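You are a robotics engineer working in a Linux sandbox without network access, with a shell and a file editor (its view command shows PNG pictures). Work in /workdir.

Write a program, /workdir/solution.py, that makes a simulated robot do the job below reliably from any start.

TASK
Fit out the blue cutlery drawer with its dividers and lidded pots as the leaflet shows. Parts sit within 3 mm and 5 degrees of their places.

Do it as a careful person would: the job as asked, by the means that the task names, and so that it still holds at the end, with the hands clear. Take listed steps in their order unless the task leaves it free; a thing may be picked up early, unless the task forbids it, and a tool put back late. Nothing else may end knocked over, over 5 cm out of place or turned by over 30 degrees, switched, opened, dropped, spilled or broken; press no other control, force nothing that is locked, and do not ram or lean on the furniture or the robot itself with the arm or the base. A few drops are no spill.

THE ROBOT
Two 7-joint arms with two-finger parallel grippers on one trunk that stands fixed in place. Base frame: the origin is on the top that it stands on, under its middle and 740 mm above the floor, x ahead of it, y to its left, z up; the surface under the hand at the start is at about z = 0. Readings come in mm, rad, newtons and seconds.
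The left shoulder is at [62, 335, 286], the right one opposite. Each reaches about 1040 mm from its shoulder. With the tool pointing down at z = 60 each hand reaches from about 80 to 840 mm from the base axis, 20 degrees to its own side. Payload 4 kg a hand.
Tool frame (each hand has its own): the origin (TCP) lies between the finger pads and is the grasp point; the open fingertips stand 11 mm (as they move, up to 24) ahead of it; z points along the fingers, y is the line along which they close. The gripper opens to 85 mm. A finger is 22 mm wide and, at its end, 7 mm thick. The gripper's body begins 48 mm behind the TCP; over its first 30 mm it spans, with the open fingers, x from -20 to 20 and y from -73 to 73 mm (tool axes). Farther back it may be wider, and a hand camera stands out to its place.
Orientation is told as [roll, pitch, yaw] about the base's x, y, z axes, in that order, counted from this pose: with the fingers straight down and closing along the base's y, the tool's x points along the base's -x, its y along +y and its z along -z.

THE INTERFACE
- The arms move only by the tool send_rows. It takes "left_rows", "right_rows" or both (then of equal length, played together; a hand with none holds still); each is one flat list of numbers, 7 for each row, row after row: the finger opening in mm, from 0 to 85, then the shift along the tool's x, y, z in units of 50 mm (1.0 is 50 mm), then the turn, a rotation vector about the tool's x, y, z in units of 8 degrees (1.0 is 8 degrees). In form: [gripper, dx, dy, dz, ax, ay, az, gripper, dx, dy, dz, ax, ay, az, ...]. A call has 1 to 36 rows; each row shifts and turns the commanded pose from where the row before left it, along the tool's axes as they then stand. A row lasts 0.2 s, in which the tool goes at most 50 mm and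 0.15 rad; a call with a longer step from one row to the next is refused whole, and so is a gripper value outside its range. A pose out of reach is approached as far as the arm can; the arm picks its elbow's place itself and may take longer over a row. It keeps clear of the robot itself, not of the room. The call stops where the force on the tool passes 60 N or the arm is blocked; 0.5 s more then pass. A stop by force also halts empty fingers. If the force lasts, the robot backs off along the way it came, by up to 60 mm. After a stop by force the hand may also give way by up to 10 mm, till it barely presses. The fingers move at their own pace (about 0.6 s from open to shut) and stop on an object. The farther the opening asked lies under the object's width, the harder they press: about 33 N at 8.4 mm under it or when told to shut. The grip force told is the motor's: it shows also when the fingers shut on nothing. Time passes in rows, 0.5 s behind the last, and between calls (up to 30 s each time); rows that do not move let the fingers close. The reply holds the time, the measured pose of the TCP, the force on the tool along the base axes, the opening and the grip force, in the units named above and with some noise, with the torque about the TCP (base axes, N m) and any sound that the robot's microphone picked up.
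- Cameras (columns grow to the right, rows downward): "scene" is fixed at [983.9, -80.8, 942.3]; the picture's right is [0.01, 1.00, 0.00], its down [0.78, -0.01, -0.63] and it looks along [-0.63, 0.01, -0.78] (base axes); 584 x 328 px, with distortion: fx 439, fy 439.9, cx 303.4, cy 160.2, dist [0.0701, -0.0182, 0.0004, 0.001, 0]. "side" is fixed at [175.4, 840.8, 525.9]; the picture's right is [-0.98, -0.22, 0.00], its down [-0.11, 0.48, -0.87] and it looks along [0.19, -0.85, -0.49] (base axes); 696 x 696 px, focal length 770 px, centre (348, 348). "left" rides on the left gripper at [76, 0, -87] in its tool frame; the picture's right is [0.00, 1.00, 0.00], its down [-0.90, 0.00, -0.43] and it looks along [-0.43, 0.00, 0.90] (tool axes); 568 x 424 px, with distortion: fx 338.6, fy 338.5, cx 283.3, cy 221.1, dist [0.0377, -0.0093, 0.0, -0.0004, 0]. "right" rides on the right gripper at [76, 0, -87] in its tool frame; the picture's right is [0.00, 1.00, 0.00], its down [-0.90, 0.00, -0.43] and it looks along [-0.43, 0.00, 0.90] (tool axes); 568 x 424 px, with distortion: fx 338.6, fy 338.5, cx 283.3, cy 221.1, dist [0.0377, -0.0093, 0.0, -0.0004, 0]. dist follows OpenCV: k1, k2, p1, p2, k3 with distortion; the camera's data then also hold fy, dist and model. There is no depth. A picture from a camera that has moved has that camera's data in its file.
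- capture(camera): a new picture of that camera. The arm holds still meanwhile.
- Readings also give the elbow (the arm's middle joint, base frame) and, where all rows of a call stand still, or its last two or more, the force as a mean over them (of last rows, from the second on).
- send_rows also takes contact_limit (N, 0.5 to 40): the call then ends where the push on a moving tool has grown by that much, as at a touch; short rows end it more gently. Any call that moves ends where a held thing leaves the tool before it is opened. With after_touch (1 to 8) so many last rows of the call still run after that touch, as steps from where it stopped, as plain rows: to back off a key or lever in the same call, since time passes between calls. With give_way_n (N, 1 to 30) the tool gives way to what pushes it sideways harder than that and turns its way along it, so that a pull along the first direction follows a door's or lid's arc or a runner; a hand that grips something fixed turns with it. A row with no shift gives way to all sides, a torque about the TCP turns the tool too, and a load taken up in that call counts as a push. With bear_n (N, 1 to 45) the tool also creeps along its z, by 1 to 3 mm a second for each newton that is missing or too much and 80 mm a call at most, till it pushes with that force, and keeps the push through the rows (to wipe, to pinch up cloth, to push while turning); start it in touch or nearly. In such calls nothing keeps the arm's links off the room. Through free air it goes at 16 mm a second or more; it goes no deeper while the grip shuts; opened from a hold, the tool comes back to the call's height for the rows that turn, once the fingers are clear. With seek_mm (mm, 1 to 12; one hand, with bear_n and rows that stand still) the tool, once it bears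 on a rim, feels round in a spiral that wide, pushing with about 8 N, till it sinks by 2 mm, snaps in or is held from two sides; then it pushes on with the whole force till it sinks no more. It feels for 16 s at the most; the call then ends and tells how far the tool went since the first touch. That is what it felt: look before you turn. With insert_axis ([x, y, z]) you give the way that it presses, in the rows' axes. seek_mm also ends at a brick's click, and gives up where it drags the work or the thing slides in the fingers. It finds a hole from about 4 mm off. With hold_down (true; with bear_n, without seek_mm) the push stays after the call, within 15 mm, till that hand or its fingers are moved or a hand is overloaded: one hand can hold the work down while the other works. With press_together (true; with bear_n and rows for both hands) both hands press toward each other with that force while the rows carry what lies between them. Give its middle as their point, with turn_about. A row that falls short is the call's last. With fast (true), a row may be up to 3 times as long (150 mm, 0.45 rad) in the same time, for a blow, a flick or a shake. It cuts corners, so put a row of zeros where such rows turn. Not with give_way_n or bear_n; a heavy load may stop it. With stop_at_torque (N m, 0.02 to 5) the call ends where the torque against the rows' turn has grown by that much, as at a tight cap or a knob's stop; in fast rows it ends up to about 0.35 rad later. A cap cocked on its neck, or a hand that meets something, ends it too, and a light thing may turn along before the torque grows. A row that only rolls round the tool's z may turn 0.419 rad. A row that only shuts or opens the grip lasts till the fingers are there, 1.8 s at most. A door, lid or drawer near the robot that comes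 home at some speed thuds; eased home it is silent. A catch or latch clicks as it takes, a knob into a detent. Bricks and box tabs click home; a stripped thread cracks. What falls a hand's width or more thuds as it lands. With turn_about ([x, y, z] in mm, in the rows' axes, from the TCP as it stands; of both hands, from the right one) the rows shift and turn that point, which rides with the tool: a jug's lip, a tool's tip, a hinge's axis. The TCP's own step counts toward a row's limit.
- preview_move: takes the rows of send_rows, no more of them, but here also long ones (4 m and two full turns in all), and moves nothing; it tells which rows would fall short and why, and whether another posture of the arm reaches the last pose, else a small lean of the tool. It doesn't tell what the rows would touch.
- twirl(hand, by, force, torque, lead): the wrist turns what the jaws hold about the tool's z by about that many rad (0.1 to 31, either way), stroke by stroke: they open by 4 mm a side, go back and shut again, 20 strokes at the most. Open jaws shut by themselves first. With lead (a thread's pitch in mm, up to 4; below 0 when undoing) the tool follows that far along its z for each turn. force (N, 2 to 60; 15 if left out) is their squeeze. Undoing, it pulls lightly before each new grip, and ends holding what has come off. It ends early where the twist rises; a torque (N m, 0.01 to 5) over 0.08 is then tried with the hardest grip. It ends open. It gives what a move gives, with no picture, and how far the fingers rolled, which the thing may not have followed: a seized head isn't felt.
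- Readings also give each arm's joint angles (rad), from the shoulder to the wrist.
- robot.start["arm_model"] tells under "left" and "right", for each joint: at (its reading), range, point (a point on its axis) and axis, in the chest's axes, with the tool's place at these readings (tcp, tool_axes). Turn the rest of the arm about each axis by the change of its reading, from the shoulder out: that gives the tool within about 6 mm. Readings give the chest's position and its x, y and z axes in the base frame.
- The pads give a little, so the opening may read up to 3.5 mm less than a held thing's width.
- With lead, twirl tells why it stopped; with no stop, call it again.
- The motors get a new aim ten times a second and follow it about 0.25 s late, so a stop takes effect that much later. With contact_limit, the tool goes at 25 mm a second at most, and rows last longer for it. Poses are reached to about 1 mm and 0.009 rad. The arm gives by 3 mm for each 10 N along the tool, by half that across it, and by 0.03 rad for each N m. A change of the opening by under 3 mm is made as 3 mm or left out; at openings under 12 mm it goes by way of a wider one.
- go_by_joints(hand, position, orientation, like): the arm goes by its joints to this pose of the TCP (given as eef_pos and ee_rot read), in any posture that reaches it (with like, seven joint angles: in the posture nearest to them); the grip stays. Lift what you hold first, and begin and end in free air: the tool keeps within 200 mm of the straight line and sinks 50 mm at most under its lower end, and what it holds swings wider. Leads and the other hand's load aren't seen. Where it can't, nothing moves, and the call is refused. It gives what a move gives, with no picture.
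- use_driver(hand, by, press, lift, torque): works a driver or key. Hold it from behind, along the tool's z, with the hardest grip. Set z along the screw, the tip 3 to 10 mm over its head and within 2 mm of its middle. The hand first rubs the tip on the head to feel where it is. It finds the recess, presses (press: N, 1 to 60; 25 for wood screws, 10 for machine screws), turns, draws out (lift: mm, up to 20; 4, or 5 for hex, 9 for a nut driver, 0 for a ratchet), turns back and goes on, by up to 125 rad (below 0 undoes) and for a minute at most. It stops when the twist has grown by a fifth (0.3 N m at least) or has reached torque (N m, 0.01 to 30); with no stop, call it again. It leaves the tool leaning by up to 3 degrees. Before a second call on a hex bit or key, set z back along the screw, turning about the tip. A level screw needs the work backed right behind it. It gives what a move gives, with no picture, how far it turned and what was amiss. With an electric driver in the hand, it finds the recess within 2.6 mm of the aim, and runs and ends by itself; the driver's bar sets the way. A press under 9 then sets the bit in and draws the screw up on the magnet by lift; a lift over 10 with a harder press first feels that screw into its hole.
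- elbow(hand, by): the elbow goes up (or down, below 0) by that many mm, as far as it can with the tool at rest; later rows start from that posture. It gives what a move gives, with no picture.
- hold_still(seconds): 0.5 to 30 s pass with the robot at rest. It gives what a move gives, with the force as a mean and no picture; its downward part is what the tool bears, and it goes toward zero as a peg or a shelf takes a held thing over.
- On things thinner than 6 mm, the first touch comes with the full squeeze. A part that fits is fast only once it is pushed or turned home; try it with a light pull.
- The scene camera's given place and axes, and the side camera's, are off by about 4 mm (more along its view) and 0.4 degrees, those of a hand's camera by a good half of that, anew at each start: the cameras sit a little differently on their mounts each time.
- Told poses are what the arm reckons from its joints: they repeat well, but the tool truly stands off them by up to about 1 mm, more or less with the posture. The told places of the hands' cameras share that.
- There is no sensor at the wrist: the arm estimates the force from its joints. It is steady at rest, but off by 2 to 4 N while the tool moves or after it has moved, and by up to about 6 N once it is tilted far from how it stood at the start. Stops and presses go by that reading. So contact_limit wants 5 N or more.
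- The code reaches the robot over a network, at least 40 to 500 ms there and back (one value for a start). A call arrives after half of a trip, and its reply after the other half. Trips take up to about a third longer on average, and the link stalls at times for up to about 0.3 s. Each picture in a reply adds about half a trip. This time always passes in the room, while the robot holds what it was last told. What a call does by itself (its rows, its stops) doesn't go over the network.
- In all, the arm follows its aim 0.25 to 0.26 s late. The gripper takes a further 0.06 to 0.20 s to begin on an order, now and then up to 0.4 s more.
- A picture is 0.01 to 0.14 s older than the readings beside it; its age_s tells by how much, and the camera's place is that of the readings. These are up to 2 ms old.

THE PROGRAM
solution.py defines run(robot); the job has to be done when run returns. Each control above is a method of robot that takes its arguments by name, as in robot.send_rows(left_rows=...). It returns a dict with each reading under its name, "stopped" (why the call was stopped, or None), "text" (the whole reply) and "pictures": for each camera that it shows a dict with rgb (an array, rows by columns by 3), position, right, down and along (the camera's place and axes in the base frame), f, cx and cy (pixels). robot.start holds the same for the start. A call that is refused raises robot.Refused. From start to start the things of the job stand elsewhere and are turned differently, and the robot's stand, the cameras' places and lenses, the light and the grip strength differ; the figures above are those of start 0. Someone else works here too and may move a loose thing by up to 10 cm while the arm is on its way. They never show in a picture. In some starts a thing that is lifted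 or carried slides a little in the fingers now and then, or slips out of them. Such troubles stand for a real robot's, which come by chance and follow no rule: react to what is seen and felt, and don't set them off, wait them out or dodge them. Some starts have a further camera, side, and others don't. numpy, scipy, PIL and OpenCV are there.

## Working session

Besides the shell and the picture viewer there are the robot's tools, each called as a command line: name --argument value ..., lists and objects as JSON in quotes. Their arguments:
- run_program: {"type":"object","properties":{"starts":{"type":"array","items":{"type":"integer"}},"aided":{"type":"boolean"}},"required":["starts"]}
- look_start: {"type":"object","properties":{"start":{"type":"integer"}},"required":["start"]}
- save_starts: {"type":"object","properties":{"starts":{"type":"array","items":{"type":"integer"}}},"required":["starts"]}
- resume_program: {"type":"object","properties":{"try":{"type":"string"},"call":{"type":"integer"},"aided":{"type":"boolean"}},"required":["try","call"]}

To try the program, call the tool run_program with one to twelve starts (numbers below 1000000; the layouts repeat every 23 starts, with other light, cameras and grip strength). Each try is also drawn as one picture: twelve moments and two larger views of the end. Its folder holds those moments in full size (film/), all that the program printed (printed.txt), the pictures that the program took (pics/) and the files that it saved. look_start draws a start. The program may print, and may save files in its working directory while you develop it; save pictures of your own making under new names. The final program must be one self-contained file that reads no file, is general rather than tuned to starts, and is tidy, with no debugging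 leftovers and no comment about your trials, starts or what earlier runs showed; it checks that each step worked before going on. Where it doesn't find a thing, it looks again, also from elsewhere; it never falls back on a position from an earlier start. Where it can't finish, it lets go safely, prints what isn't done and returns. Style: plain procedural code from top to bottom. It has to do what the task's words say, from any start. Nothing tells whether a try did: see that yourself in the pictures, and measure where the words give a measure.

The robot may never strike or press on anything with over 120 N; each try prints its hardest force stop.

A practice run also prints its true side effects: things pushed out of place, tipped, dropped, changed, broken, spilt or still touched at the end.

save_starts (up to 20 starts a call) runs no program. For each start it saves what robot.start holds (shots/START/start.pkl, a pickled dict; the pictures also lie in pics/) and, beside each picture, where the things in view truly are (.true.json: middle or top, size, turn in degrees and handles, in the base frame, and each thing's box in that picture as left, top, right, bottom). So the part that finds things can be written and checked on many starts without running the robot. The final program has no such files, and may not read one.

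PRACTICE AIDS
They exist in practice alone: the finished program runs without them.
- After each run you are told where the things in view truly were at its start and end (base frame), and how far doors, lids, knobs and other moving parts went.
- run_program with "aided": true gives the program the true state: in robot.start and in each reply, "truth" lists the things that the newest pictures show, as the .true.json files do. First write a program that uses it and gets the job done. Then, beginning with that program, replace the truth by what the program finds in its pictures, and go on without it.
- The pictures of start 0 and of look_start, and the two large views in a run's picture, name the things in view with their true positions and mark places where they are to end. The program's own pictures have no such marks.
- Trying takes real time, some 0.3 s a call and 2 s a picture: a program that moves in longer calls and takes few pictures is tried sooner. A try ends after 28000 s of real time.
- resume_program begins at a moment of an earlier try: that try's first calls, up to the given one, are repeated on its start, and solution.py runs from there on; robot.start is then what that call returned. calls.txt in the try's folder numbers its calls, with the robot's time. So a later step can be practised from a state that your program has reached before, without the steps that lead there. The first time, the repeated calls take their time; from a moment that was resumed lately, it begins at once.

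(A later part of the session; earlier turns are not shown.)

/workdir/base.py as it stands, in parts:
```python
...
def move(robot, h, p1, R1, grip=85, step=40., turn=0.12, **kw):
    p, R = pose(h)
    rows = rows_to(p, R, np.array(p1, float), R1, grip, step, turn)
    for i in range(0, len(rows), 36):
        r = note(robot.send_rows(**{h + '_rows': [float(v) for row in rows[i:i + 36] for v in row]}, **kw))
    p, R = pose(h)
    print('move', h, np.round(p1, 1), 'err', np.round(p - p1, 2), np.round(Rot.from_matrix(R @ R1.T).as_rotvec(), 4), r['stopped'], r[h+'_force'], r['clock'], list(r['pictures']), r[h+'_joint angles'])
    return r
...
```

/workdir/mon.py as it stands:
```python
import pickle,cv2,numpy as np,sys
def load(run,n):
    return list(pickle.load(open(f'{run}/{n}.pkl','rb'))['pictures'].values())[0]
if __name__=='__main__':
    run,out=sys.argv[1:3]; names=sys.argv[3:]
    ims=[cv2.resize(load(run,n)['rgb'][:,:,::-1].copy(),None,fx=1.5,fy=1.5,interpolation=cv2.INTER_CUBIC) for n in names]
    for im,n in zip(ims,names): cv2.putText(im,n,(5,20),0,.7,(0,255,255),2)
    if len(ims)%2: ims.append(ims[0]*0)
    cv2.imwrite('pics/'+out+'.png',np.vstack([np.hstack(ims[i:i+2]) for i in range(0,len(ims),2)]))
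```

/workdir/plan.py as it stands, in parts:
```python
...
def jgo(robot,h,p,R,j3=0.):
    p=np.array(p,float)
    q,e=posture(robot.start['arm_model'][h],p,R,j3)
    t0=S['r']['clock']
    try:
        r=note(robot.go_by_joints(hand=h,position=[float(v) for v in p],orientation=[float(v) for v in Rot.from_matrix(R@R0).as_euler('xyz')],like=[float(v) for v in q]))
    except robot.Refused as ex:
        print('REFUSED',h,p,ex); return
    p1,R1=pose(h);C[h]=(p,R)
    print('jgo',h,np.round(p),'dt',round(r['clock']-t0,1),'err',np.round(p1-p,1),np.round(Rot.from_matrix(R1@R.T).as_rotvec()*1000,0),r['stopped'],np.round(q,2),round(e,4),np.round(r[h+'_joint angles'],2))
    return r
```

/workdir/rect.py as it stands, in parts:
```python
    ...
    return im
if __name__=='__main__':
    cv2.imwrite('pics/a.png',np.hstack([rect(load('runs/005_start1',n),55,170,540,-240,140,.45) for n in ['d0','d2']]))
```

run_program --starts '[0,2,3,5]' --aided true

```text
start 0: the program ran to its end; ended at 265 s after 74 calls; force stops 0; side effects: none; picture: runs/009_start0/film.png
truly, at the start (base frame, mm): cross divider middle [360.0, 395.0, 23.0], turned 0.0 degrees; long divider middle [360.0, 350.0, 23.0], turned 180.0 degrees; long divider middle [360.0, 305.0, 23.0], turned 180.0 degrees; long divider middle [360.0, 260.0, 23.0], turned 180.0 degrees; short divider middle [270.0, -350.0, 23.0], turned -90.0 degrees; beech pot middle [393.0, -601.0, 32.0], turned 95.0 degrees; walnut lid middle [384.0, -343.0, 13.0], turned 50.0 degrees; short divider middle [320.0, -350.0, 23.0], turned -90.0 degrees; beech pot middle [387.0, -474.0, 32.0], turned 83.0 degrees; walnut lid middle [498.0, -369.0, 13.0], turned 3.0 degrees; cutlery drawer middle [366.0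, -50.0, 40.0], turned 90.0 degrees; leaflet middle [672.0, -162.0, 133.0], turned -96.0 degrees
truly, at the end (base frame, mm): cross divider middle [360.0, 395.0, 23.0], turned 0.0 degrees; long divider middle [360.0, 350.0, 23.0], turned 180.0 degrees; long divider middle [360.0, 305.0, 23.0], turned 180.0 degrees; long divider middle [360.0, 260.0, 23.0], turned 180.0 degrees; short divider middle [270.0, -350.0, 23.0], turned -90.0 degrees; beech pot middle [393.0, -601.0, 32.0], turned 95.0 degrees; walnut lid middle [384.0, -343.0, 13.0], turned 50.0 degrees; short divider middle [320.0, -350.0, 23.0], turned -90.0 degrees; beech pot middle [387.0, -474.0, 32.0], turned 83.0 degrees; walnut lid middle [498.0, -369.0, 13.0], turned 3.0 degrees; leaflet middle [672.0, -162.0, 133.0], turned -96.0 degrees; cutlery drawer middle [366.0, -50.0, 40.0], turned 90.0 degrees
0. -50. 190.] dt 2.9 err [-0.2 -0.1 -0.1] [-1.  1.  1.] None [ 0.78  0.34  0.    1.85 -0.    0.95 -2.35] 0.0 [ 0.8   0.34  0.02  1.85 -0.01  0.95 -2.34]
jgo right [340. -50. 190.] dt 15.1 err [ 0.   0.2 -0.5] [ 3.  3. -1.] None [ 0.78  0.34  0.    1.85 -0.    0.95  2.36] 0.0 [ 0.72  0.34 -0.08  1.85  0.03  0.95  2.33]
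jgo right [340. -50. 190.] dt 6.1 err [ 0.   0.2 -0.5] [ 1.  4. -2.] None [ 0.78  0.34  0.    1.85 -0.    0.95  0.79] 0.0 [ 0.76  0.34 -0.02  1.85  0.    0.95  0.78]
jgo right [340. -50. 190.] dt 6.1 err [ 0.4  0.2 -0.1] [-2.  0. -2.] None [ 0.78  0.34  0.    1.85 -0.    0.95 -0.78] 0.0 [ 0.78  0.34  0.    1.85  0.    0.95 -0.78]
jgo right [ 270. -120.  140.] dt 3.6 err [-0.3 -0.2  0. ] [ 2.  2. -3.] None [ 1.01  0.17  0.    2.38  0.48  0.5  -1.42] 0.0 [ 1.06  0.17  0.05  2.38  0.45  0.49 -1.4 ]
jgo right [ 410. -120.  140.] dt 10.0 err [-0.1  0.1 -0.3] [-6.  2. -3.] None [ 0.35  0.4   0.    2.01 -0.4   0.68  1.52] 0.0 [ 0.32  0.4  -0.04  2.01 -0.36  0.67  1.48]
jgo right [410.  20. 140.] dt 9.2 err [ 0.4 -0.2 -0.4] [ 4. -3.  1.] None [ 0.91  0.52  0.    1.79  0.32  0.7  -1.15] 0.0 [ 0.92  0.52  0.02  1.79  0.31  0.69 -1.13]
jgo right [270.  20. 140.] dt 7.7 err [ 0.5  0.5 -0.1] [-2. -2. -4.] None [ 0.91  0.35  0.    2.11 -0.34  0.5   0.95] 0.0 [ 0.89  0.35 -0.03  2.11 -0.31  0.5   0.91]
jgo right [340. -50. 330.] dt 7.2 err [ 0.4 -0.2  0. ] [-2.  4.  1.] None [ 0.95  0.09  0.    1.72  0.23  1.18 -1.02] 0.0 [ 1.    0.09  0.06  1.72  0.22  1.18 -1.  ]
jgo right [ 400. -450.  380.] dt 5.9 err [ 0.1 -0.2 -0.3] [ 4. -0.  1.] None [-0.44 -0.06  0.    1.72 -0.12  1.25  0.46] 0.0 [-0.38 -0.06  0.05  1.72 -0.12  1.25  0.46]
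jgo right [ 380. -300.  380.] dt 3.2 err [0.1 0.4 0. ] [-1.  0. -2.] None [ 0.09  0.02  0.    1.61 -0.    1.52 -0.09] 0.0 [-0.12  0.02 -0.22  1.6   0.01  1.52 -0.1 ]
jgo right [ 320. -520.  380.] dt 3.8 err [-0.1 -0.4 -0.3] [-1. -2. -2.] None [-0.64  0.02  0.    1.61 -0.    1.52  0.64] 0.0 [-0.49  0.01  0.15  1.61 -0.    1.51  0.64]
jgo right [ 400. -450.  200.] dt 3.2 err [-0.2 -0.2  0. ] [-0.  2.  6.] None [-0.34  0.25  0.    1.94 -0.    0.95  0.34] 0.0 [-0.31  0.25  0.04  1.94 -0.01  0.95  0.36]
jgo right [ 330. -480.  200.] dt 6.7 err [-0.2  0.2  0.3] [ 2.  3. -0.] None [-0.51  0.14  0.    2.09 -0.    0.91  2.08] 0.0 [-0.53  0.15 -0.02  2.08  0.    0.92  2.08]
jgo right [ 420. -300.  200.] dt 7.8 err [-0.4  0.  -0.2] [ 0. -2.  2.] None [ 0.08  0.25  0.    1.94 -0.    0.95 -0.08] 0.0 [ 0.11  0.25  0.04  1.94 -0.01  0.94 -0.07]

start 2: the program ran to its end; ended at 263 s after 74 calls; force stops 0; side effects: none; picture: runs/009_start2/film.png
truly, at the start (base frame, mm): cross divider middle [360.0, 395.0, 23.0], turned 0.0 degrees; long divider middle [360.0, 350.0, 23.0], turned 180.0 degrees; long divider middle [360.0, 305.0, 23.0], turned 180.0 degrees; long divider middle [360.0, 260.0, 23.0], turned 180.0 degrees; short divider middle [270.0, -350.0, 23.0], turned -90.0 degrees; beech pot middle [427.0, -336.0, 32.0], turned 140.0 degrees; walnut lid middle [363.0, -502.0, 13.0], turned -91.0 degrees; short divider middle [320.0, -350.0, 23.0], turned -90.0 degrees; beech pot middle [471.0, -466.0, 32.0], turned -173.0 degrees; walnut lid middle [181.0, -312.0, 13.0], turned -152.0 degrees; cutlery drawer middle [366.0, -50.0, 40.0], turned 90.0 degrees; leaflet middle [669.0, -62.0, 133.0], turned -91.0 degrees
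truly, at the end (base frame, mm): cross divider middle [360.0, 395.0, 23.0], turned 0.0 degrees; long divider middle [360.0, 350.0, 23.0], turned 180.0 degrees; long divider middle [360.0, 305.0, 23.0], turned 180.0 degrees; long divider middle [360.0, 260.0, 23.0], turned 180.0 degrees; short divider middle [270.0, -350.0, 23.0], turned -90.0 degrees; beech pot middle [427.0, -336.0, 32.0], turned 140.0 degrees; walnut lid middle [363.0, -502.0, 13.0], turned -91.0 degrees; short divider middle [320.0, -350.0, 23.0], turned -90.0 degrees; beech pot middle [471.0, -466.0, 32.0], turned -173.0 degrees; walnut lid middle [181.0, -312.0, 13.0], turned -152.0 degrees; cutlery drawer middle [366.0, -50.0, 40.0], turned 90.0 degrees; leaflet middle [669.0, -62.0, 133.0], turned -91.0 degrees
jgo right [340. -50. 190.] dt 2.8 err [-0.2 -0.2  0. ] [ 2. -0. -2.] None [ 0.78  0.34  0.    1.85 -0.    0.95 -2.35] 0.0 [ 0.79  0.34  0.01  1.86 -0.    0.95 -2.35]
jgo right [340. -50. 190.] dt 14.9 err [ 0.  -0.1 -0.2] [2. 0. 3.] None [ 0.78  0.34  0.    1.85 -0.    0.95  2.36] 0.0 [ 0.73  0.34 -0.07  1.85  0.03  0.95  2.34]
jgo right [340. -50. 190.] dt 6.0 err [-0.4  0.2  0. ] [2. 3. 2.] None [ 0.78  0.34  0.    1.85 -0.    0.95  0.79] 0.0 [ 0.77  0.34 -0.02  1.85  0.    0.95  0.79]
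jgo right [340. -50. 190.] dt 6.0 err [-0.1 -0.1 -0.3] [ 2. -0. -2.] None [ 0.78  0.34  0.    1.85 -0.    0.95 -0.78] 0.0 [ 0.78  0.34 -0.    1.85  0.    0.95 -0.78]
jgo right [ 270. -120.  140.] dt 3.3 err [0.4 0.  0. ] [2. 2. 3.] None [ 1.01  0.17  0.    2.38  0.48  0.5  -1.42] 0.0 [ 1.05  0.17  0.05  2.38  0.45  0.49 -1.39]
jgo right [ 410. -120.  140.] dt 9.9 err [-0.2  0.1  0.4] [-2. -0.  4.] None [ 0.35  0.4   0.    2.01 -0.4   0.68  1.53] 0.0 [ 0.32  0.4  -0.05  2.01 -0.36  0.67  1.49]
jgo right [410.  20. 140.] dt 9.1 err [-0.1 -0.1  0.3] [ 0. -0.  6.] None [ 0.91  0.52  0.    1.79  0.32  0.7  -1.15] 0.0 [ 0.91  0.52  0.    1.79  0.32  0.69 -1.14]
jgo right [270.  20. 140.] dt 7.5 err [-0.5  0.  -0.4] [-2.  2.  2.] None [ 0.91  0.35  0.    2.11 -0.34  0.5   0.95] 0.0 [ 0.88  0.35 -0.03  2.11 -0.32  0.5   0.92]
jgo right [340. -50. 330.] dt 7.4 err [-0.1 -0.2  0.4] [-3.  4.  1.] None [ 0.95  0.09  0.    1.72  0.23  1.18 -1.02] 0.0 [ 0.99  0.09  0.05  1.72  0.22  1.18 -1.01]
jgo right [ 400. -450.  380.] dt 5.7 err [-0.3 -0.8 -0.3] [-0.  7.  2.] None [-0.44 -0.06  0.    1.72 -0.12  1.25  0.46] 0.0 [-0.39 -0.06  0.04  1.72 -0.11  1.25  0.46]
jgo right [ 380. -300.  380.] dt 3.1 err [-0.2  0.2 -0.1] [ 0.  0. -2.] None [ 0.09  0.02  0.    1.61 -0.    1.52 -0.09] 0.0 [-0.13  0.02 -0.22  1.6   0.    1.52 -0.1 ]
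jgo right [ 320. -520.  380.] dt 3.6 err [-0.6 -0.4 -0.4] [ 2. -0. -4.] None [-0.64  0.02  0.    1.61 -0.    1.52  0.64] 0.0 [-0.5   0.02  0.14  1.61 -0.    1.52  0.64]
jgo right [ 400. -450.  200.] dt 3.2 err [-0.3  0.7 -0.3] [-2.  5.  5.] None [-0.34  0.25  0.    1.94 -0.    0.95  0.34] 0.0 [-0.31  0.26  0.03  1.94 -0.01  0.95  0.35]
jgo right [ 330. -480.  200.] dt 6.6 err [0.3 0.  0.3] [-3. -2. -1.] None [-0.51  0.14  0.    2.09 -0.    0.91  2.08] 0.0 [-0.53  0.14 -0.02  2.09  0.    0.91  2.07]
jgo right [ 420. -300.  200.] dt 7.7 err [-0.3 -0.6 -0.1] [-2. -0.  4.] None [ 0.08  0.25  0.    1.94 -0.    0.95 -0.08] 0.0 [ 0.11  0.25  0.04  1.94 -0.01  0.95 -0.07]

start 3: the program ran to its end; ended at 242 s after 74 calls; force stops 0; side effects: none; picture: runs/009_start3/film.png
truly, at the start (base frame, mm): cross divider middle [310.0, 445.0, 23.0], turned 0.0 degrees; long divider middle [310.0, 400.0, 23.0], turned -180.0 degrees; long divider middle [310.0, 355.0, 23.0], turned -180.0 degrees; long divider middle [310.0, 310.0, 23.0], turned -180.0 degrees; short divider middle [220.0, -300.0, 23.0], turned -90.0 degrees; beech pot middle [217.0, -433.0, 32.0], turned 98.0 degrees; walnut lid middle [25.0, -229.0, 13.0], turned 37.0 degrees; short divider middle [270.0, -300.0, 23.0], turned -90.0 degrees; beech pot middle [327.0, -403.0, 32.0], turned -128.0 degrees; walnut lid middle [450.0, -234.0, 13.0], turned -56.0 degrees; cutlery drawer middle [316.0, 0.0, 40.0], turned 90.0 degrees; leaflet middle [631.0, -59.0, 133.0], turned -94.0 degrees
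truly, at the end (base frame, mm): cross divider middle [310.0, 445.0, 23.0], turned 0.0 degrees; long divider middle [310.0, 400.0, 23.0], turned -180.0 degrees; long divider middle [310.0, 355.0, 23.0], turned -180.0 degrees; long divider middle [310.0, 310.0, 23.0], turned -180.0 degrees; short divider middle [220.0, -300.0, 23.0], turned -90.0 degrees; beech pot middle [217.0, -433.0, 32.0], turned 98.0 degrees; walnut lid middle [25.0, -229.0, 13.0], turned 37.0 degrees; short divider middle [270.0, -300.0, 23.0], turned -90.0 degrees; beech pot middle [327.0, -403.0, 32.0], turned -128.0 degrees; walnut lid middle [450.0, -234.0, 13.0], turned -56.0 degrees; leaflet middle [631.0, -59.0, 133.0], turned -94.0 degrees; cutlery drawer middle [316.0, 0.0, 40.0], turned 90.0 degrees
9 -2.53]
jgo right [290.   0. 190.] dt 2.2 err [-0.3 -0.1 -0.4] [ 0. -2.  5.] None [ 0.96  0.35  0.    1.83 -0.    0.96 -2.53] 0.0 [ 0.96  0.35 -0.    1.83  0.    0.96 -2.53]
jgo right [290.   0. 190.] dt 14.3 err [ 0.2 -0.   0.2] [ 2. -2. -2.] None [ 0.96  0.35  0.    1.83 -0.    0.96  2.18] 0.0 [ 0.93  0.35 -0.04  1.83  0.02  0.95  2.17]
jgo right [290.   0. 190.] dt 5.4 err [-0.2  0.5 -0.4] [-2.  3.  4.] None [ 0.96  0.35  0.    1.83 -0.    0.96  0.61] 0.0 [ 0.95  0.36 -0.01  1.83  0.    0.96  0.61]
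jgo right [290.   0. 190.] dt 5.4 err [-0.1 -0.3  0.4] [-0.  1.  0.] None [ 0.96  0.35  0.    1.83 -0.    0.96 -0.96] 0.0 [ 0.97  0.35  0.02  1.83 -0.01  0.96 -0.95]
jgo right [220. -70. 140.] dt 2.9 err [-0.1 -0.8 -0.4] [2. 1. 1.] None [ 1.27  0.22  0.    2.31  0.47  0.58 -1.66] 0.0 [ 1.28  0.22  0.02  2.31  0.46  0.58 -1.65]
jgo right [360. -70. 140.] dt 9.5 err [-0.4  0.  -0.4] [ 0. -0. -5.] None [ 0.54  0.36  0.    2.09 -0.41  0.6   1.36] 0.0 [ 0.5   0.36 -0.05  2.09 -0.38  0.59  1.32]
jgo right [360.  70. 140.] dt 8.5 err [ 0.1 -0.4 -0.4] [2. 5. 4.] None [ 1.07  0.55  0.    1.74  0.34  0.76 -1.3 ] 0.0 [ 1.07  0.55  0.01  1.74  0.32  0.75 -1.28]
jgo right [220.  70. 140.] dt 6.6 err [ 0.2  0.4 -0.3] [0. 0. 4.] None [ 1.1   0.37  0.    2.06 -0.25  0.49  0.68] 0.0 [ 1.12  0.37  0.02  2.06 -0.27  0.49  0.7 ]
jgo right [290.   0. 330.] dt 6.4 err [ 0.   0.  -0.6] [ 2.  4. -3.] None [ 1.14  0.14  0.    1.67  0.25  1.23 -1.21] 0.0 [ 1.12  0.14 -0.02  1.67  0.25  1.23 -1.22]
jgo right [ 400. -450.  380.] dt 5.7 err [-0.3  0.   0. ] [2. 2. 1.] None [-0.44 -0.06  0.    1.72 -0.12  1.25  0.46] 0.0 [-0.31 -0.07  0.12  1.72 -0.11  1.25  0.45]
jgo right [ 380. -300.  380.] dt 2.4 err [0.3 0.1 0.2] [ 1. -5.  2.] None [ 0.09  0.02  0.    1.61 -0.    1.52 -0.09] 0.0 [-0.05  0.02 -0.15  1.61  0.    1.51 -0.09]
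jgo right [ 320. -520.  380.] dt 3.0 err [-0.3 -0.8 -0.3] [ 0.  0. -1.] None [-0.63  0.02  0.    1.61 -0.    1.52  0.63] 0.0 [-0.43  0.01  0.22  1.61 -0.    1.52  0.64]
jgo right [ 400. -450.  200.] dt 2.6 err [ 0.2  0.2 -0.8] [-5.  0. -2.] None [-0.34  0.25  0.    1.94 -0.    0.95  0.34] 0.0 [-0.31  0.25  0.03  1.94 -0.    0.94  0.35]
jgo right [ 330. -480.  200.] dt 5.8 err [-0.4  0.   0.1] [-2. -4. -2.] None [-0.51  0.14  0.    2.09 -0.    0.91  2.08] 0.0 [-0.54  0.14 -0.03  2.09  0.    0.91  2.08]
jgo right [ 420. -300.  200.] dt 7.1 err [-0.3 -0.1 -0.2] [0. 0. 4.] None [ 0.08  0.25  0.    1.94 -0.    0.95 -0.08] 0.0 [ 0.1   0.25  0.02  1.94 -0.01  0.95 -0.07]

start 5: the program ran to its end; ended at 260 s after 74 calls; force stops 0; side effects: none; picture: runs/009_start5/film.png
truly, at the start (base frame, mm): cross divider middle [360.0, 395.0, 23.0], turned 0.0 degrees; long divider middle [360.0, 350.0, 23.0], turned -180.0 degrees; long divider middle [360.0, 305.0, 23.0], turned -180.0 degrees; long divider middle [360.0, 260.0, 23.0], turned -180.0 degrees; short divider middle [270.0, -350.0, 23.0], turned -90.0 degrees; beech pot middle [136.0, -432.0, 32.0], turned 11.0 degrees; walnut lid middle [481.0, -472.0, 13.0], turned 25.0 degrees; short divider middle [320.0, -350.0, 23.0], turned -90.0 degrees; beech pot middle [493.0, -606.0, 32.0], turned 34.0 degrees; walnut lid middle [169.0, -313.0, 13.0], turned -15.0 degrees; cutlery drawer middle [366.0, -50.0, 40.0], turned 90.0 degrees; leaflet middle [688.0, -126.0, 133.0], turned -86.0 degrees
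truly, at the end (base frame, mm): cross divider middle [360.0, 395.0, 23.0], turned 0.0 degrees; long divider middle [360.0, 350.0, 23.0], turned -180.0 degrees; long divider middle [360.0, 305.0, 23.0], turned -180.0 degrees; long divider middle [360.0, 260.0, 23.0], turned -180.0 degrees; short divider middle [270.0, -350.0, 23.0], turned -90.0 degrees; beech pot middle [136.0, -432.0, 32.0], turned 11.0 degrees; walnut lid middle [481.0, -472.0, 13.0], turned 25.0 degrees; short divider middle [320.0, -350.0, 23.0], turned -90.0 degrees; beech pot middle [493.0, -606.0, 32.0], turned 34.0 degrees; walnut lid middle [169.0, -313.0, 13.0], turned -15.0 degrees; cutlery drawer middle [366.0, -50.0, 40.0], turned 90.0 degrees; leaflet middle [688.0, -126.0, 133.0], turned -86.0 degrees
jgo right [340. -50. 190.] dt 2.7 err [ 0.6  0.  -0.2] [ 2. -0. -2.] None [ 0.78  0.34  0.    1.85 -0.    0.95 -2.35] 0.0 [ 0.78  0.34  0.    1.85 -0.    0.95 -2.35]
jgo right [340. -50. 190.] dt 15.0 err [0.1 0.2 0.3] [ 2. -0. -3.] None [ 0.78  0.34  0.    1.85 -0.    0.95  2.36] 0.0 [ 0.72  0.34 -0.08  1.85  0.03  0.95  2.33]
jgo right [340. -50. 190.] dt 6.0 err [-0.1 -0.3  0.4] [-2.  4.  2.] None [ 0.78  0.34  0.    1.85 -0.    0.95  0.79] 0.0 [ 0.78  0.34  0.    1.85 -0.    0.96  0.79]
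jgo right [340. -50. 190.] dt 6.0 err [ 0.  -0.4 -0.4] [2. 2. 0.] None [ 0.78  0.34  0.    1.85 -0.    0.95 -0.78] 0.0 [ 0.78  0.34 -0.    1.85 -0.    0.95 -0.78]
jgo right [ 270. -120.  140.] dt 3.3 err [ 0.3  0.  -0.2] [-2.  2.  3.] None [ 1.01  0.17  0.    2.38  0.48  0.5  -1.42] 0.0 [ 1.05  0.17  0.04  2.38  0.46  0.49 -1.4 ]
jgo right [ 410. -120.  140.] dt 9.9 err [ 0.2 -0.4 -0.3] [-2.  2.  0.] None [ 0.35  0.4   0.    2.01 -0.4   0.68  1.53] 0.0 [ 0.3   0.4  -0.06  2.01 -0.36  0.67  1.48]
jgo right [410.  20. 140.] dt 9.0 err [-0.4 -0.4  0. ] [-2.  5.  7.] None [ 0.91  0.52  0.    1.79  0.32  0.7  -1.15] 0.0 [ 0.91  0.52  0.01  1.78  0.31  0.7  -1.13]
jgo right [270.  20. 140.] dt 7.4 err [0.3 0.2 0.2] [-2.  3.  1.] None [ 0.91  0.34  0.    2.11 -0.34  0.5   0.95] 0.0 [ 0.88  0.35 -0.03  2.1  -0.32  0.51  0.92]
jgo right [340. -50. 330.] dt 7.1 err [-0.6 -0.2  0. ] [ 5. -0. -4.] None [ 0.95  0.09  0.    1.72  0.23  1.18 -1.02] 0.0 [ 0.95  0.09  0.01  1.72  0.22  1.18 -1.02]
jgo right [ 400. -450.  380.] dt 5.7 err [-0.3 -0.6 -0.1] [-2. -2. -1.] None [-0.44 -0.06  0.    1.72 -0.12  1.25  0.46] 0.0 [-0.38 -0.07  0.06  1.72 -0.11  1.25  0.46]
jgo right [ 380. -300.  380.] dt 3.0 err [ 0.1  0.5 -0.3] [ 1.  2. -2.] None [ 0.09  0.02  0.    1.61 -0.    1.52 -0.09] 0.0 [-0.12  0.03 -0.21  1.6   0.    1.52 -0.1 ]
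jgo right [ 320. -520.  380.] dt 3.7 err [ 0.  -0.3  0.4] [ 3. -0. -4.] None [-0.64  0.02  0.    1.61 -0.    1.52  0.64] 0.0 [-0.49  0.02  0.15  1.61 -0.    1.52  0.64]
jgo right [ 400. -450.  200.] dt 3.0 err [-0.1 -0.1 -0.1] [-2.  0. -2.] None [-0.34  0.25  0.    1.94 -0.    0.95  0.34] 0.0 [-0.31  0.25  0.04  1.94 -0.01  0.95  0.35]
jgo right [ 330. -480.  200.] dt 6.5 err [-0.2  0.2 -0.6] [ 1.  2. -3.] None [-0.51  0.14  0.    2.09 -0.    0.91  2.08] 0.0 [-0.53  0.15 -0.02  2.09  0.    0.91  2.07]
jgo right [ 420. -300.  200.] dt 7.6 err [0.6 0.2 0. ] [2. 2. 2.] None [ 0.08  0.25  0.    1.94 -0.    0.95 -0.08] 0.0 [ 0.1   0.26  0.03  1.94 -0.01  0.95 -0.06]
```

```bash
cd /workdir; grep -h REFUSED runs/009*/printed.txt; python3 -c "
from mon import *
rows=[]
for s in [0,2,3,5]:
    rows.append(np.hstack([load(f'runs/009_start{s}',n)['rgb'][:,:,::-1] for n in ['left12','left6','right13']]))
cv2.imwrite('pics/a.png',np.vstack(rows))
"
```

```text
(no output)
```

View /workdir/pics/a.png

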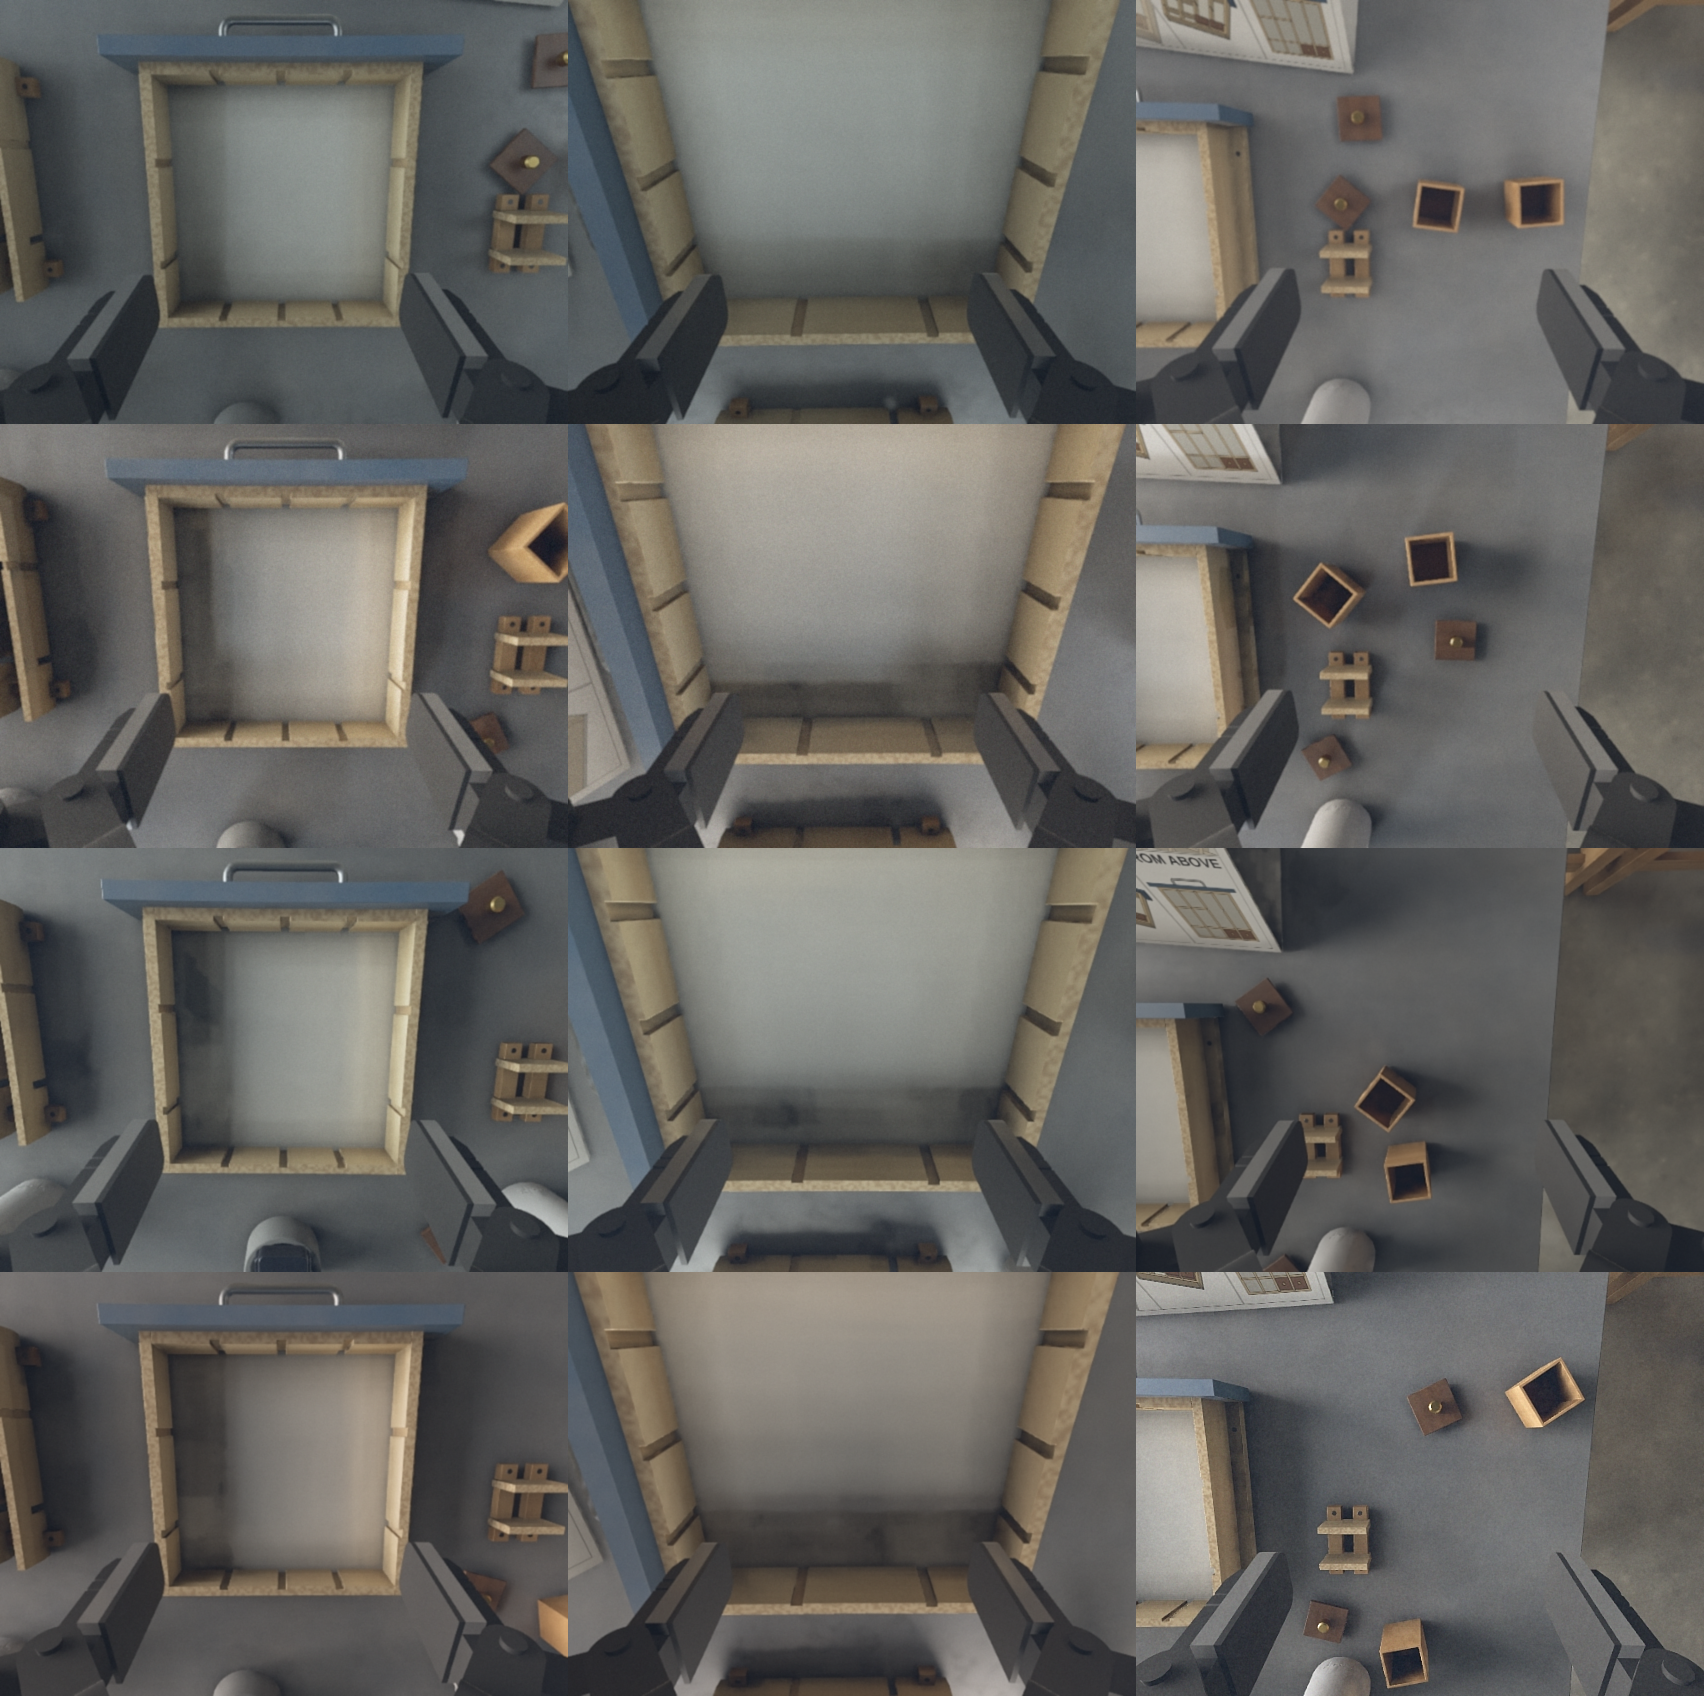

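```bash
cd /workdir; cat > vis.py <<'E'
import numpy as np, cv2
from scipy.spatial.transform import Rotation as Rot

def spin(w):
    return cv2.Rodrigues(np.asarray(w, float))[0]
def frame(p=(0, 0, 0), R=np.eye(3)):
    T = np.eye(4); T[:3, :3] = R; T[:3, 3] = p
    return T
def nudge(x):
    return frame(x[:3], spin(x[3:6]))
def flat(x, y, yaw=0., z=0.):
    return frame((x, y, z), spin((0, 0, yaw)))
inv = np.linalg.inv
def apply(T, P):
    return np.asarray(P, float) @ T[:3, :3].T + T[:3, 3]
def pixels(lens, P):
    z = np.maximum(P[..., 2], 1.)
    x, y = np.clip(P[..., 0] / z, -1.6, 1.6), np.clip(P[..., 1] / z, -1.6, 1.6)
    k1, k2, p1, p2, k3 = lens.get('dist', np.zeros(5))
    r = x * x + y * y
    g = 1 + r * (k1 + r * (k2 + r * k3))
    return np.stack([lens['cx'] + lens['f'] * (x * g + 2 * p1 * x * y + p2 * (r + 2 * x * x)),
                     lens['cy'] + lens.get('fy', lens['f']) * (y * g + p1 * (r + 2 * y * y) + 2 * p2 * x * y)], -1)
def told_camera(c):
    R = np.array([c['right'], c['down'], c['along']]).T
    return frame(c['position'], Rot.from_matrix(R).as_matrix())
def inside(boxes, P):
    return ((P[:, None] > boxes[:, :, 0]) & (P[:, None] < boxes[:, :, 1])).all(2).any(1)
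def solid(boxes, step):
    """Points along the edges of a union of boxes."""
    boxes = np.array(boxes, float); boxes.sort(2)
    rows = []
    E = np.eye(3)
    for b in boxes:
        size = b[:, 1] - b[:, 0]
        for k in range(3):
            i, j = (k + 1) % 3, (k + 2) % 3
            n = int(np.ceil((size[k] - 4) / step))
            if n < 1: continue
            for si in (0, 1):
                for sj in (0, 1):
                    P = np.zeros((n, 3))
                    P[:, k] = b[k, 0] + 2 + (np.arange(n) + .5) * (size[k] - 4) / n
                    P[:, i], P[:, j] = b[i, si], b[j, sj]
                    a, c = E[i] * (2 * si - 1), E[j] * (2 * sj - 1)
                    na, nc, nd = (inside(boxes, P + .1 * d) for d in (a - c, c - a, a + c))
                    for p, A, C, Dg in zip(P, na, nc, nd):
                        if not (A or C or Dg):
                            rows.append([p, E[k], a, c, -c * size[j], -a * size[i]])
                        elif A and Dg and not C:
                            rows.append([p, E[k], c, -a, -a * size[i], c * 20])
                        elif C and Dg and not A:
                            rows.append([p, E[k], a, -c, -c * size[j], a * 20])
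    rows = np.array(rows)
    return dict(boxes=boxes, P=rows[:, 0], T=rows[:, 1], N=rows[:, 2:4], F=rows[:, 4:6])
def hidden(boxes, eye, P):
    d = (P - eye)[:, None]
    d = np.where(np.abs(d) < 1e-9, 1e-9, d)
    t0, t1 = (boxes[:, :, 0] - eye) / d, (boxes[:, :, 1] - eye) / d
    near, far = np.minimum(t0, t1).max(2), np.maximum(t0, t1).min(2)
    return ((near < far) & (near < 1) & (far > 0)).any(1)
def tip_ahead(gap):
    return 11 + 13 * (1 - (gap / 85) ** 2.2)
def finger_boxes(gap, pad=2.):
    t, g = tip_ahead(gap), gap / 2
    half = [[(-11, 11), (g, g + 8), (t - 38, t)], [(-11, 11), (g, g + 16), (t - 38, t - 12)],
            [(-19, 19), (g - 1, g + 22), (t - 75, t - 36)], [(-16, 16), (g + 12, 75), (-90, t - 46)]]
    b = np.array(half, float) + [-pad, pad]
    m = b.copy(); m[:, 1] = -b[:, 1, ::-1]
    return np.vstack([b, m])
def in_sight(shot, model, T, blockers):
    """T: model to camera. blockers: (boxes, their frame to camera)."""
    eye = inv(T)[:3, 3]
    P = model['P']
    Pc = apply(T, P)
    uv = pixels(shot, Pc)
    t = pixels(shot, apply(T, P + model['T'])) - uv
    ln = np.linalg.norm(t, axis=1)
    n = t[:, ::-1] * [1, -1] / np.maximum(ln, 1e-6)[:, None]
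    h, w = shot['img'].shape[:2]
    facing = np.einsum('nkj,nj->nk', model['N'], eye - P) > 0
    wide = np.einsum('nkj,nj->nk', pixels(shot, apply(T, P[:, None] + model['F'])) - uv[:, None], n)
    sliver = (facing & (np.abs(wide) < 3)).any(1)
    ok = (Pc[:, 2] > 20) & (uv > 5).all(1) & (uv < [w - 6, h - 6]).all(1) & facing.any(1) & ~(sliver & facing.all(1))
    ok &= ln * Pc[:, 2] / shot['f'] > .2
    ok[ok] = ~hidden(model['boxes'], eye, (P + .15 * model['N'].sum(1))[ok])
    for boxes, B in blockers:
        Bi = inv(B)
        ok[ok] = ~hidden(boxes, Bi[:3, 3], apply(Bi, Pc[ok]))
    side = np.sign((wide * facing).sum(1))
    outline = ~facing.all(1)
    n = n * np.where(outline, -side, 1)[:, None]
    return np.flatnonzero(ok), uv[ok], n[ok], outline[ok], sliver[ok]
def edge_offsets(img, uv, n, reach):
    s = np.arange(-reach - 2, reach + 2.01, .5)
    t = n[:, ::-1] * [1, -1]
    prof = 0
    for a in (-2, -1, 0, 1, 2):
        q = (uv[:, None] + s[None, :, None] * n[:, None] + a * t[:, None]).astype(np.float32)
        prof = prof + cv2.remap(img, q[..., 0], q[..., 1], cv2.INTER_LINEAR, borderMode=cv2.BORDER_REPLICATE) / 5
    g = prof[:, 4:] + prof[:, 3:-1] - prof[:, 1:-3] - prof[:, :-4]
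    s = s[2:-2]
    mag = np.linalg.norm(g, axis=2) / 3
    peak = (mag[:, 1:-1] >= mag[:, :-2]) & (mag[:, 1:-1] > mag[:, 2:])
    score = peak * mag[:, 1:-1] * np.exp(-.5 * (s[1:-1] / (.7 * reach)) ** 2)
    k = score.argmax(1) + 1
    i = np.arange(len(uv))
    a, b, c = mag[i, k - 1], mag[i, k], mag[i, k + 1]
    off = s[k] + .25 * (a - c) / np.minimum(a - 2 * b + c, -1e-6)
    found = score.max(1) > 0
    return np.where(found, off, 0), b * found, g[i, k] / 3
E
cat > ba.py <<'E'
import sys,pickle
from vis import *
np.set_printoptions(precision=2,suppress=True,linewidth=200)
NOM=frame([76,0,-87],Rot.from_matrix(np.array([[0,1,0],[-.9032,0,-.4294],[-.4294,0,.9032]]).T).as_matrix())
def getshot(run,n,gamma=1.0,gap=85):
    c=list(pickle.load(open(f'{run}/{n}.pkl','rb'))['pictures'].values())[0]
    s=dict(c);s['told']=told_camera(c);im=c['rgb'].astype(np.float32)
    s['img']=(128*(im/128)**gamma/gamma).astype(np.float32);s['gap']=gap
    return s
def drawer(LX=134.5,LY=133.5,W=12,H=56,FL=6,GW=10,GD=4,XC=-70,XS=42,PY=69,GD2=2.5):
    B=[[(-LX-W,LX+W),(-LY-W,LY+W),(0,FL)],[(LX+W,LX+W+18),(-174,174),(0,80)]]
    for s in (-1,1):
        B.append([(s*(LX+GD),s*(LX+W)),(-LY-W,LY+W),(FL,H)])
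        B.append([(-LX-GD,LX+GD),(s*(LY+GD),s*(LY+W)),(FL,H)])
        ys=[-LY-GD,-PY-GW/2,-PY+GW/2,-GW/2,GW/2,PY-GW/2,PY+GW/2,LY+GD]
        for a,b in zip(ys[::2],ys[1::2]): B.append([(s*LX,s*(LX+GD)),(a,b),(FL,H)])
        xs=[-LX,XC-GW/2,XC+GW/2,XS-GW/2,XS+GW/2,LX]
        for a,b in zip(xs[::2],xs[1::2]): B.append([(a,b),(s*LY,s*(LY+GD)),(FL,H)])
    return B
def draw(shot,uv,n,off,w,sc=2):
    im=cv2.resize(shot['rgb'][:,:,::-1].copy(),None,fx=sc,fy=sc,interpolation=cv2.INTER_CUBIC)
    for p,k in zip(uv,w):
        cv2.circle(im,tuple(np.round(((p+.5)*sc-.5)*16).astype(int)),16,(0,255,0) if k>.3 else (0,0,255),-1,cv2.LINE_AA,4)
    return im
def solve(shots,model,x0,planes=False,show=None,focal=False,verbose=True):
    ids={};pid=np.zeros((len(model['P']),3),int)-1
    for i,(p,t) in enumerate(zip(model['P'],model['T'])):
        for k in range(3):
            if t[k]==0: pid[i,k]=ids.setdefault((k,round(p[k],2)),len(ids))
    npl=len(ids) if planes else 0
    x=np.r_[np.zeros(6),np.zeros(6),0,np.zeros(npl)]
    sig=np.r_[5,5,6,.01,.01,.01,20,20,.5,.001,.001,.05,.02 if focal else 1e-6,np.ones(npl)*.5]
    def Tof(x,s): return inv(s['told']@nudge(x[:6]))@x0@nudge(x[6:12])
    def uvof(x,s,idx):
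        P=model['P'][idx]
        if planes: P=P+np.r_[x[13:],0][pid[idx]]
        Pc=apply(Tof(x,s),P);Pc[:,2]/=1+x[12]
        return pixels(s,Pc)
    for reach in [12,8,5,3,2,2]:
        M=[]
        for s in shots:
            idx,uv,n,outline,sl=in_sight(s,model,Tof(x,s),[(finger_boxes(s['gap']),inv(NOM@nudge(x[:6])))])
            if reach>4: idx,n,outline,sl=idx[outline],n[outline],outline[outline],sl[outline]
            uv=uvof(x,s,idx)
            off,st,g=edge_offsets(s['img'],uv,n,reach)
            M.append((s,idx,uv+off[:,None]*n,n,np.clip(st/10,0,1)**2*np.where(sl,.2,1),outline))
        def res(x): return np.concatenate([((uvof(x,s,idx)-tg)*n).sum(1) for s,idx,tg,n,w,o in M])
        w0=np.concatenate([m[4] for m in M])
        r=res(x);J=np.array([(res(x+np.eye(len(x))[k]*sig[k]*1e-3)-r)/1e-3 for k in range(len(x))]).T
        d=np.zeros(len(x))
        for it in range(6):
            w=w0/(1+((r+J@d)/(reach/5))**2)**2
            A=(J.T*w)@J/.25+np.eye(len(x));d=-np.linalg.solve(A,(J.T*w)@r/.25+x/sig)
        x=x+d*sig;r=res(x)
    if verbose: print('mount',x[:3],x[3:6]*1000,'obj',x[6:9],x[9:12]*1000,'f',round(x[12],4),'rms',round(np.sqrt((w*r*r).sum()/w.sum()),3),'inl',round(w.sum()/w0.sum(),2),len(r))
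    if show:
        ims=[];k=0
        for s,idx,tg,n,_,o in M:
            ims.append(draw(s,uvof(x,s,idx),n,None,w[k:k+len(idx)],1.5));k+=len(idx)
        cv2.imwrite('pics/a.png',np.vstack([np.hstack([ims[i] for i in row]) for row in show]))
    sd=np.sqrt(np.diag(np.linalg.inv(A)))*sig
    return x,{k:(x[13+v],sd[13+v]) for k,v in ids.items()} if planes else None
if __name__=='__main__':
    model=solid(drawer(),5)
    allp=[]
    for st,c in [(0,(340,-50)),(2,(340,-50)),(3,(290,0)),(5,(340,-50))]:
        for h in ['left','right']:
            shots=[getshot(f'runs/009_start{st}',f'{h}{k}') for k in range(13)]
            x,pl=solve(shots,model,flat(*c),True,[[12,6],[8,10]] if st==0 and h=='left' else None)
            allp.append(pl)
    for k in sorted(allp[0]):
        v=np.array([p[k] for p in allp]); print(k,v[:,0],round(v[:,0].mean()+k[1],2),round(v[:,1].mean(),2))
E
time python3 ba.py
```

```text
mount [1.37 0.58 1.94] [-0.89  2.51  4.25] obj [ 1.21 -0.51  0.87] [0.39 1.77 0.25] f 0.0 rms 0.177 inl 0.61 6699
mount [-0.76  1.76  1.39] [-1.64  4.89 -4.69] obj [ 0.51 -0.03  0.72] [-0.4   0.8  -3.69] f 0.0 rms 0.205 inl 0.51 6536
mount [-2.35  0.49 -2.37] [-6.03 -0.88 -1.97] obj [0.11 1.04 0.42] [ 0.39 -0.05 -0.66] f -0.0 rms 0.19 inl 0.56 6720
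mount [1.47 2.11 0.94] [-4.59 -0.32 -4.  ] obj [0.59 0.24 0.41] [ 0.62  0.27 -1.33] f 0.0 rms 0.19 inl 0.57 6458
mount [-0.25  0.73  2.73] [-3.92  0.9  -4.01] obj [0.21 0.92 0.67] [ 0.57  0.12 -0.9 ] f 0.0 rms 0.169 inl 0.64 6528
mount [ 0.02 -0.16 -3.25] [ 0.23 -2.89  2.83] obj [1.5  0.3  0.55] [ 0.27 -0.5   0.99] f 0.0 rms 0.17 inl 0.64 6769
mount [-0.25  0.9   0.45] [-3.08  5.98 -1.4 ] obj [0.5  0.88 0.58] [1.23 0.24 0.27] f 0.0 rms 0.192 inl 0.57 6656
mount [-0.12 -0.53  8.13] [ 0.3   3.31 -1.21] obj [1.17 0.25 0.99] [ 0.49  1.12 -1.67] f 0.0 rms 0.181 inl 0.6 6521
(0, np.float64(-146.5)) [-0.42  0.3   0.31  0.6   0.63 -0.39  0.43 -0.47] -146.38 0.16
(0, np.float64(-138.5)) [-0.84 -0.07 -0.02  0.13  0.01 -0.9  -0.07 -1.12] -138.86 0.16
(0, np.float64(-134.5)) [-0.54  0.32  0.02  0.43  0.25 -0.61  0.21 -0.73] -134.58 0.16
(0, np.float64(-75.0)) [-0.59  0.48  0.31  0.33  0.18 -0.57  0.46  0.76] -74.83 0.17
(0, np.float64(-65.0)) [-0.62  0.22  0.13  0.22  0.29 -0.56  0.27 -0.69] -65.09 0.17
(0, np.float64(37.0)) [2.45 3.09 3.33 3.41 3.36 2.45 3.24 2.32] 39.96 0.16
(0, np.float64(47.0)) [ 2.39 -6.14 -6.13 -6.18 -6.33  2.48 -5.86  2.41] 44.08 0.17
(0, np.float64(134.5)) [-0.27  0.82  0.78  0.59  0.57 -0.27  0.64 -0.44] 134.8 0.16
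(0, np.float64(138.5)) [-0.    0.69  1.04  0.47  0.87  0.26  0.68 -0.09] 138.99 0.17
(0, np.float64(146.5)) [-0.64  0.23  0.27  0.07  0.26 -0.72  0.13 -0.86] 146.34 0.16
(0, np.float64(164.5)) [-0.92  0.02 -0.04 -0.09 -0.06 -1.15 -0.14 -1.12] 164.06 0.16
(1, np.float64(-174.0)) [0.54 0.44 0.17 0.62 0.34 0.73 0.41 0.76] -173.5 0.19
(1, np.float64(-145.5)) [ 0.04 -0.13 -0.21  0.06  0.16  0.27  0.2   0.16] -145.43 0.14
(1, np.float64(-137.5)) [-0.4   0.55  0.61 -0.21 -0.64 -0.71 -0.2   0.86] -137.52 0.17
(1, np.float64(-133.5)) [-0.48 -0.69 -0.74 -0.44 -0.46 -0.31 -0.34 -0.5 ] -133.99 0.14
(1, np.float64(-74.0)) [0.47 0.25 0.8  0.1  0.39 0.38 0.45 0.08] -73.64 0.15
(1, np.float64(-64.0)) [-0.03 -0.24 -0.14  0.    0.03  0.12  0.1   0.09] -64.01 0.15
(1, np.float64(-5.0)) [ 0.14 -0.03  0.38  0.17  0.28  0.27  0.24  0.09] -4.81 0.15
(1, np.float64(5.0)) [-0.   -0.24  0.07  0.06  0.11  0.05  0.11  0.07] 5.03 0.15
(1, np.float64(64.0)) [0.16 0.1  0.47 0.25 0.2  0.41 0.35 0.08] 64.25 0.15
(1, np.float64(74.0)) [-0.07 -0.07  0.17 -0.11 -0.17 -0.04 -0.02 -0.12] 73.95 0.15
(1, np.float64(133.5)) [0.28 0.24 0.31 0.16 0.26 0.35 0.38 0.38] 133.8 0.14
(1, np.float64(137.5)) [ 0.62  0.43 -0.8   0.38  0.58 -0.65 -1.07 -0.9 ] 137.32 0.17
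(1, np.float64(145.5)) [0.02 0.06 0.17 0.09 0.12 0.27 0.45 0.01] 145.65 0.14
(1, np.float64(174.0)) [-1.25 -0.66 -1.24 -1.12 -1.19 -1.08 -1.05 -1.09] 172.91 0.19
(2, np.float64(0.0)) [ 0.05 -0.05 -0.02  0.    0.01  0.08  0.05  0.08] 0.03 0.48
(2, np.float64(6.0)) [1.5  1.38 1.18 1.34 1.31 1.29 1.29 1.52] 7.35 0.25
(2, np.float64(56.0)) [0.61 0.45 0.51 0.51 0.53 0.43 0.45 0.59] 56.51 0.25
(2, np.float64(80.0)) [-1.31 -1.23 -1.4  -1.61 -1.32 -1.29 -1.36 -1.21] 78.66 0.25
real	0m7.673s
user	0m12.088s
sys	0m0.205s
```

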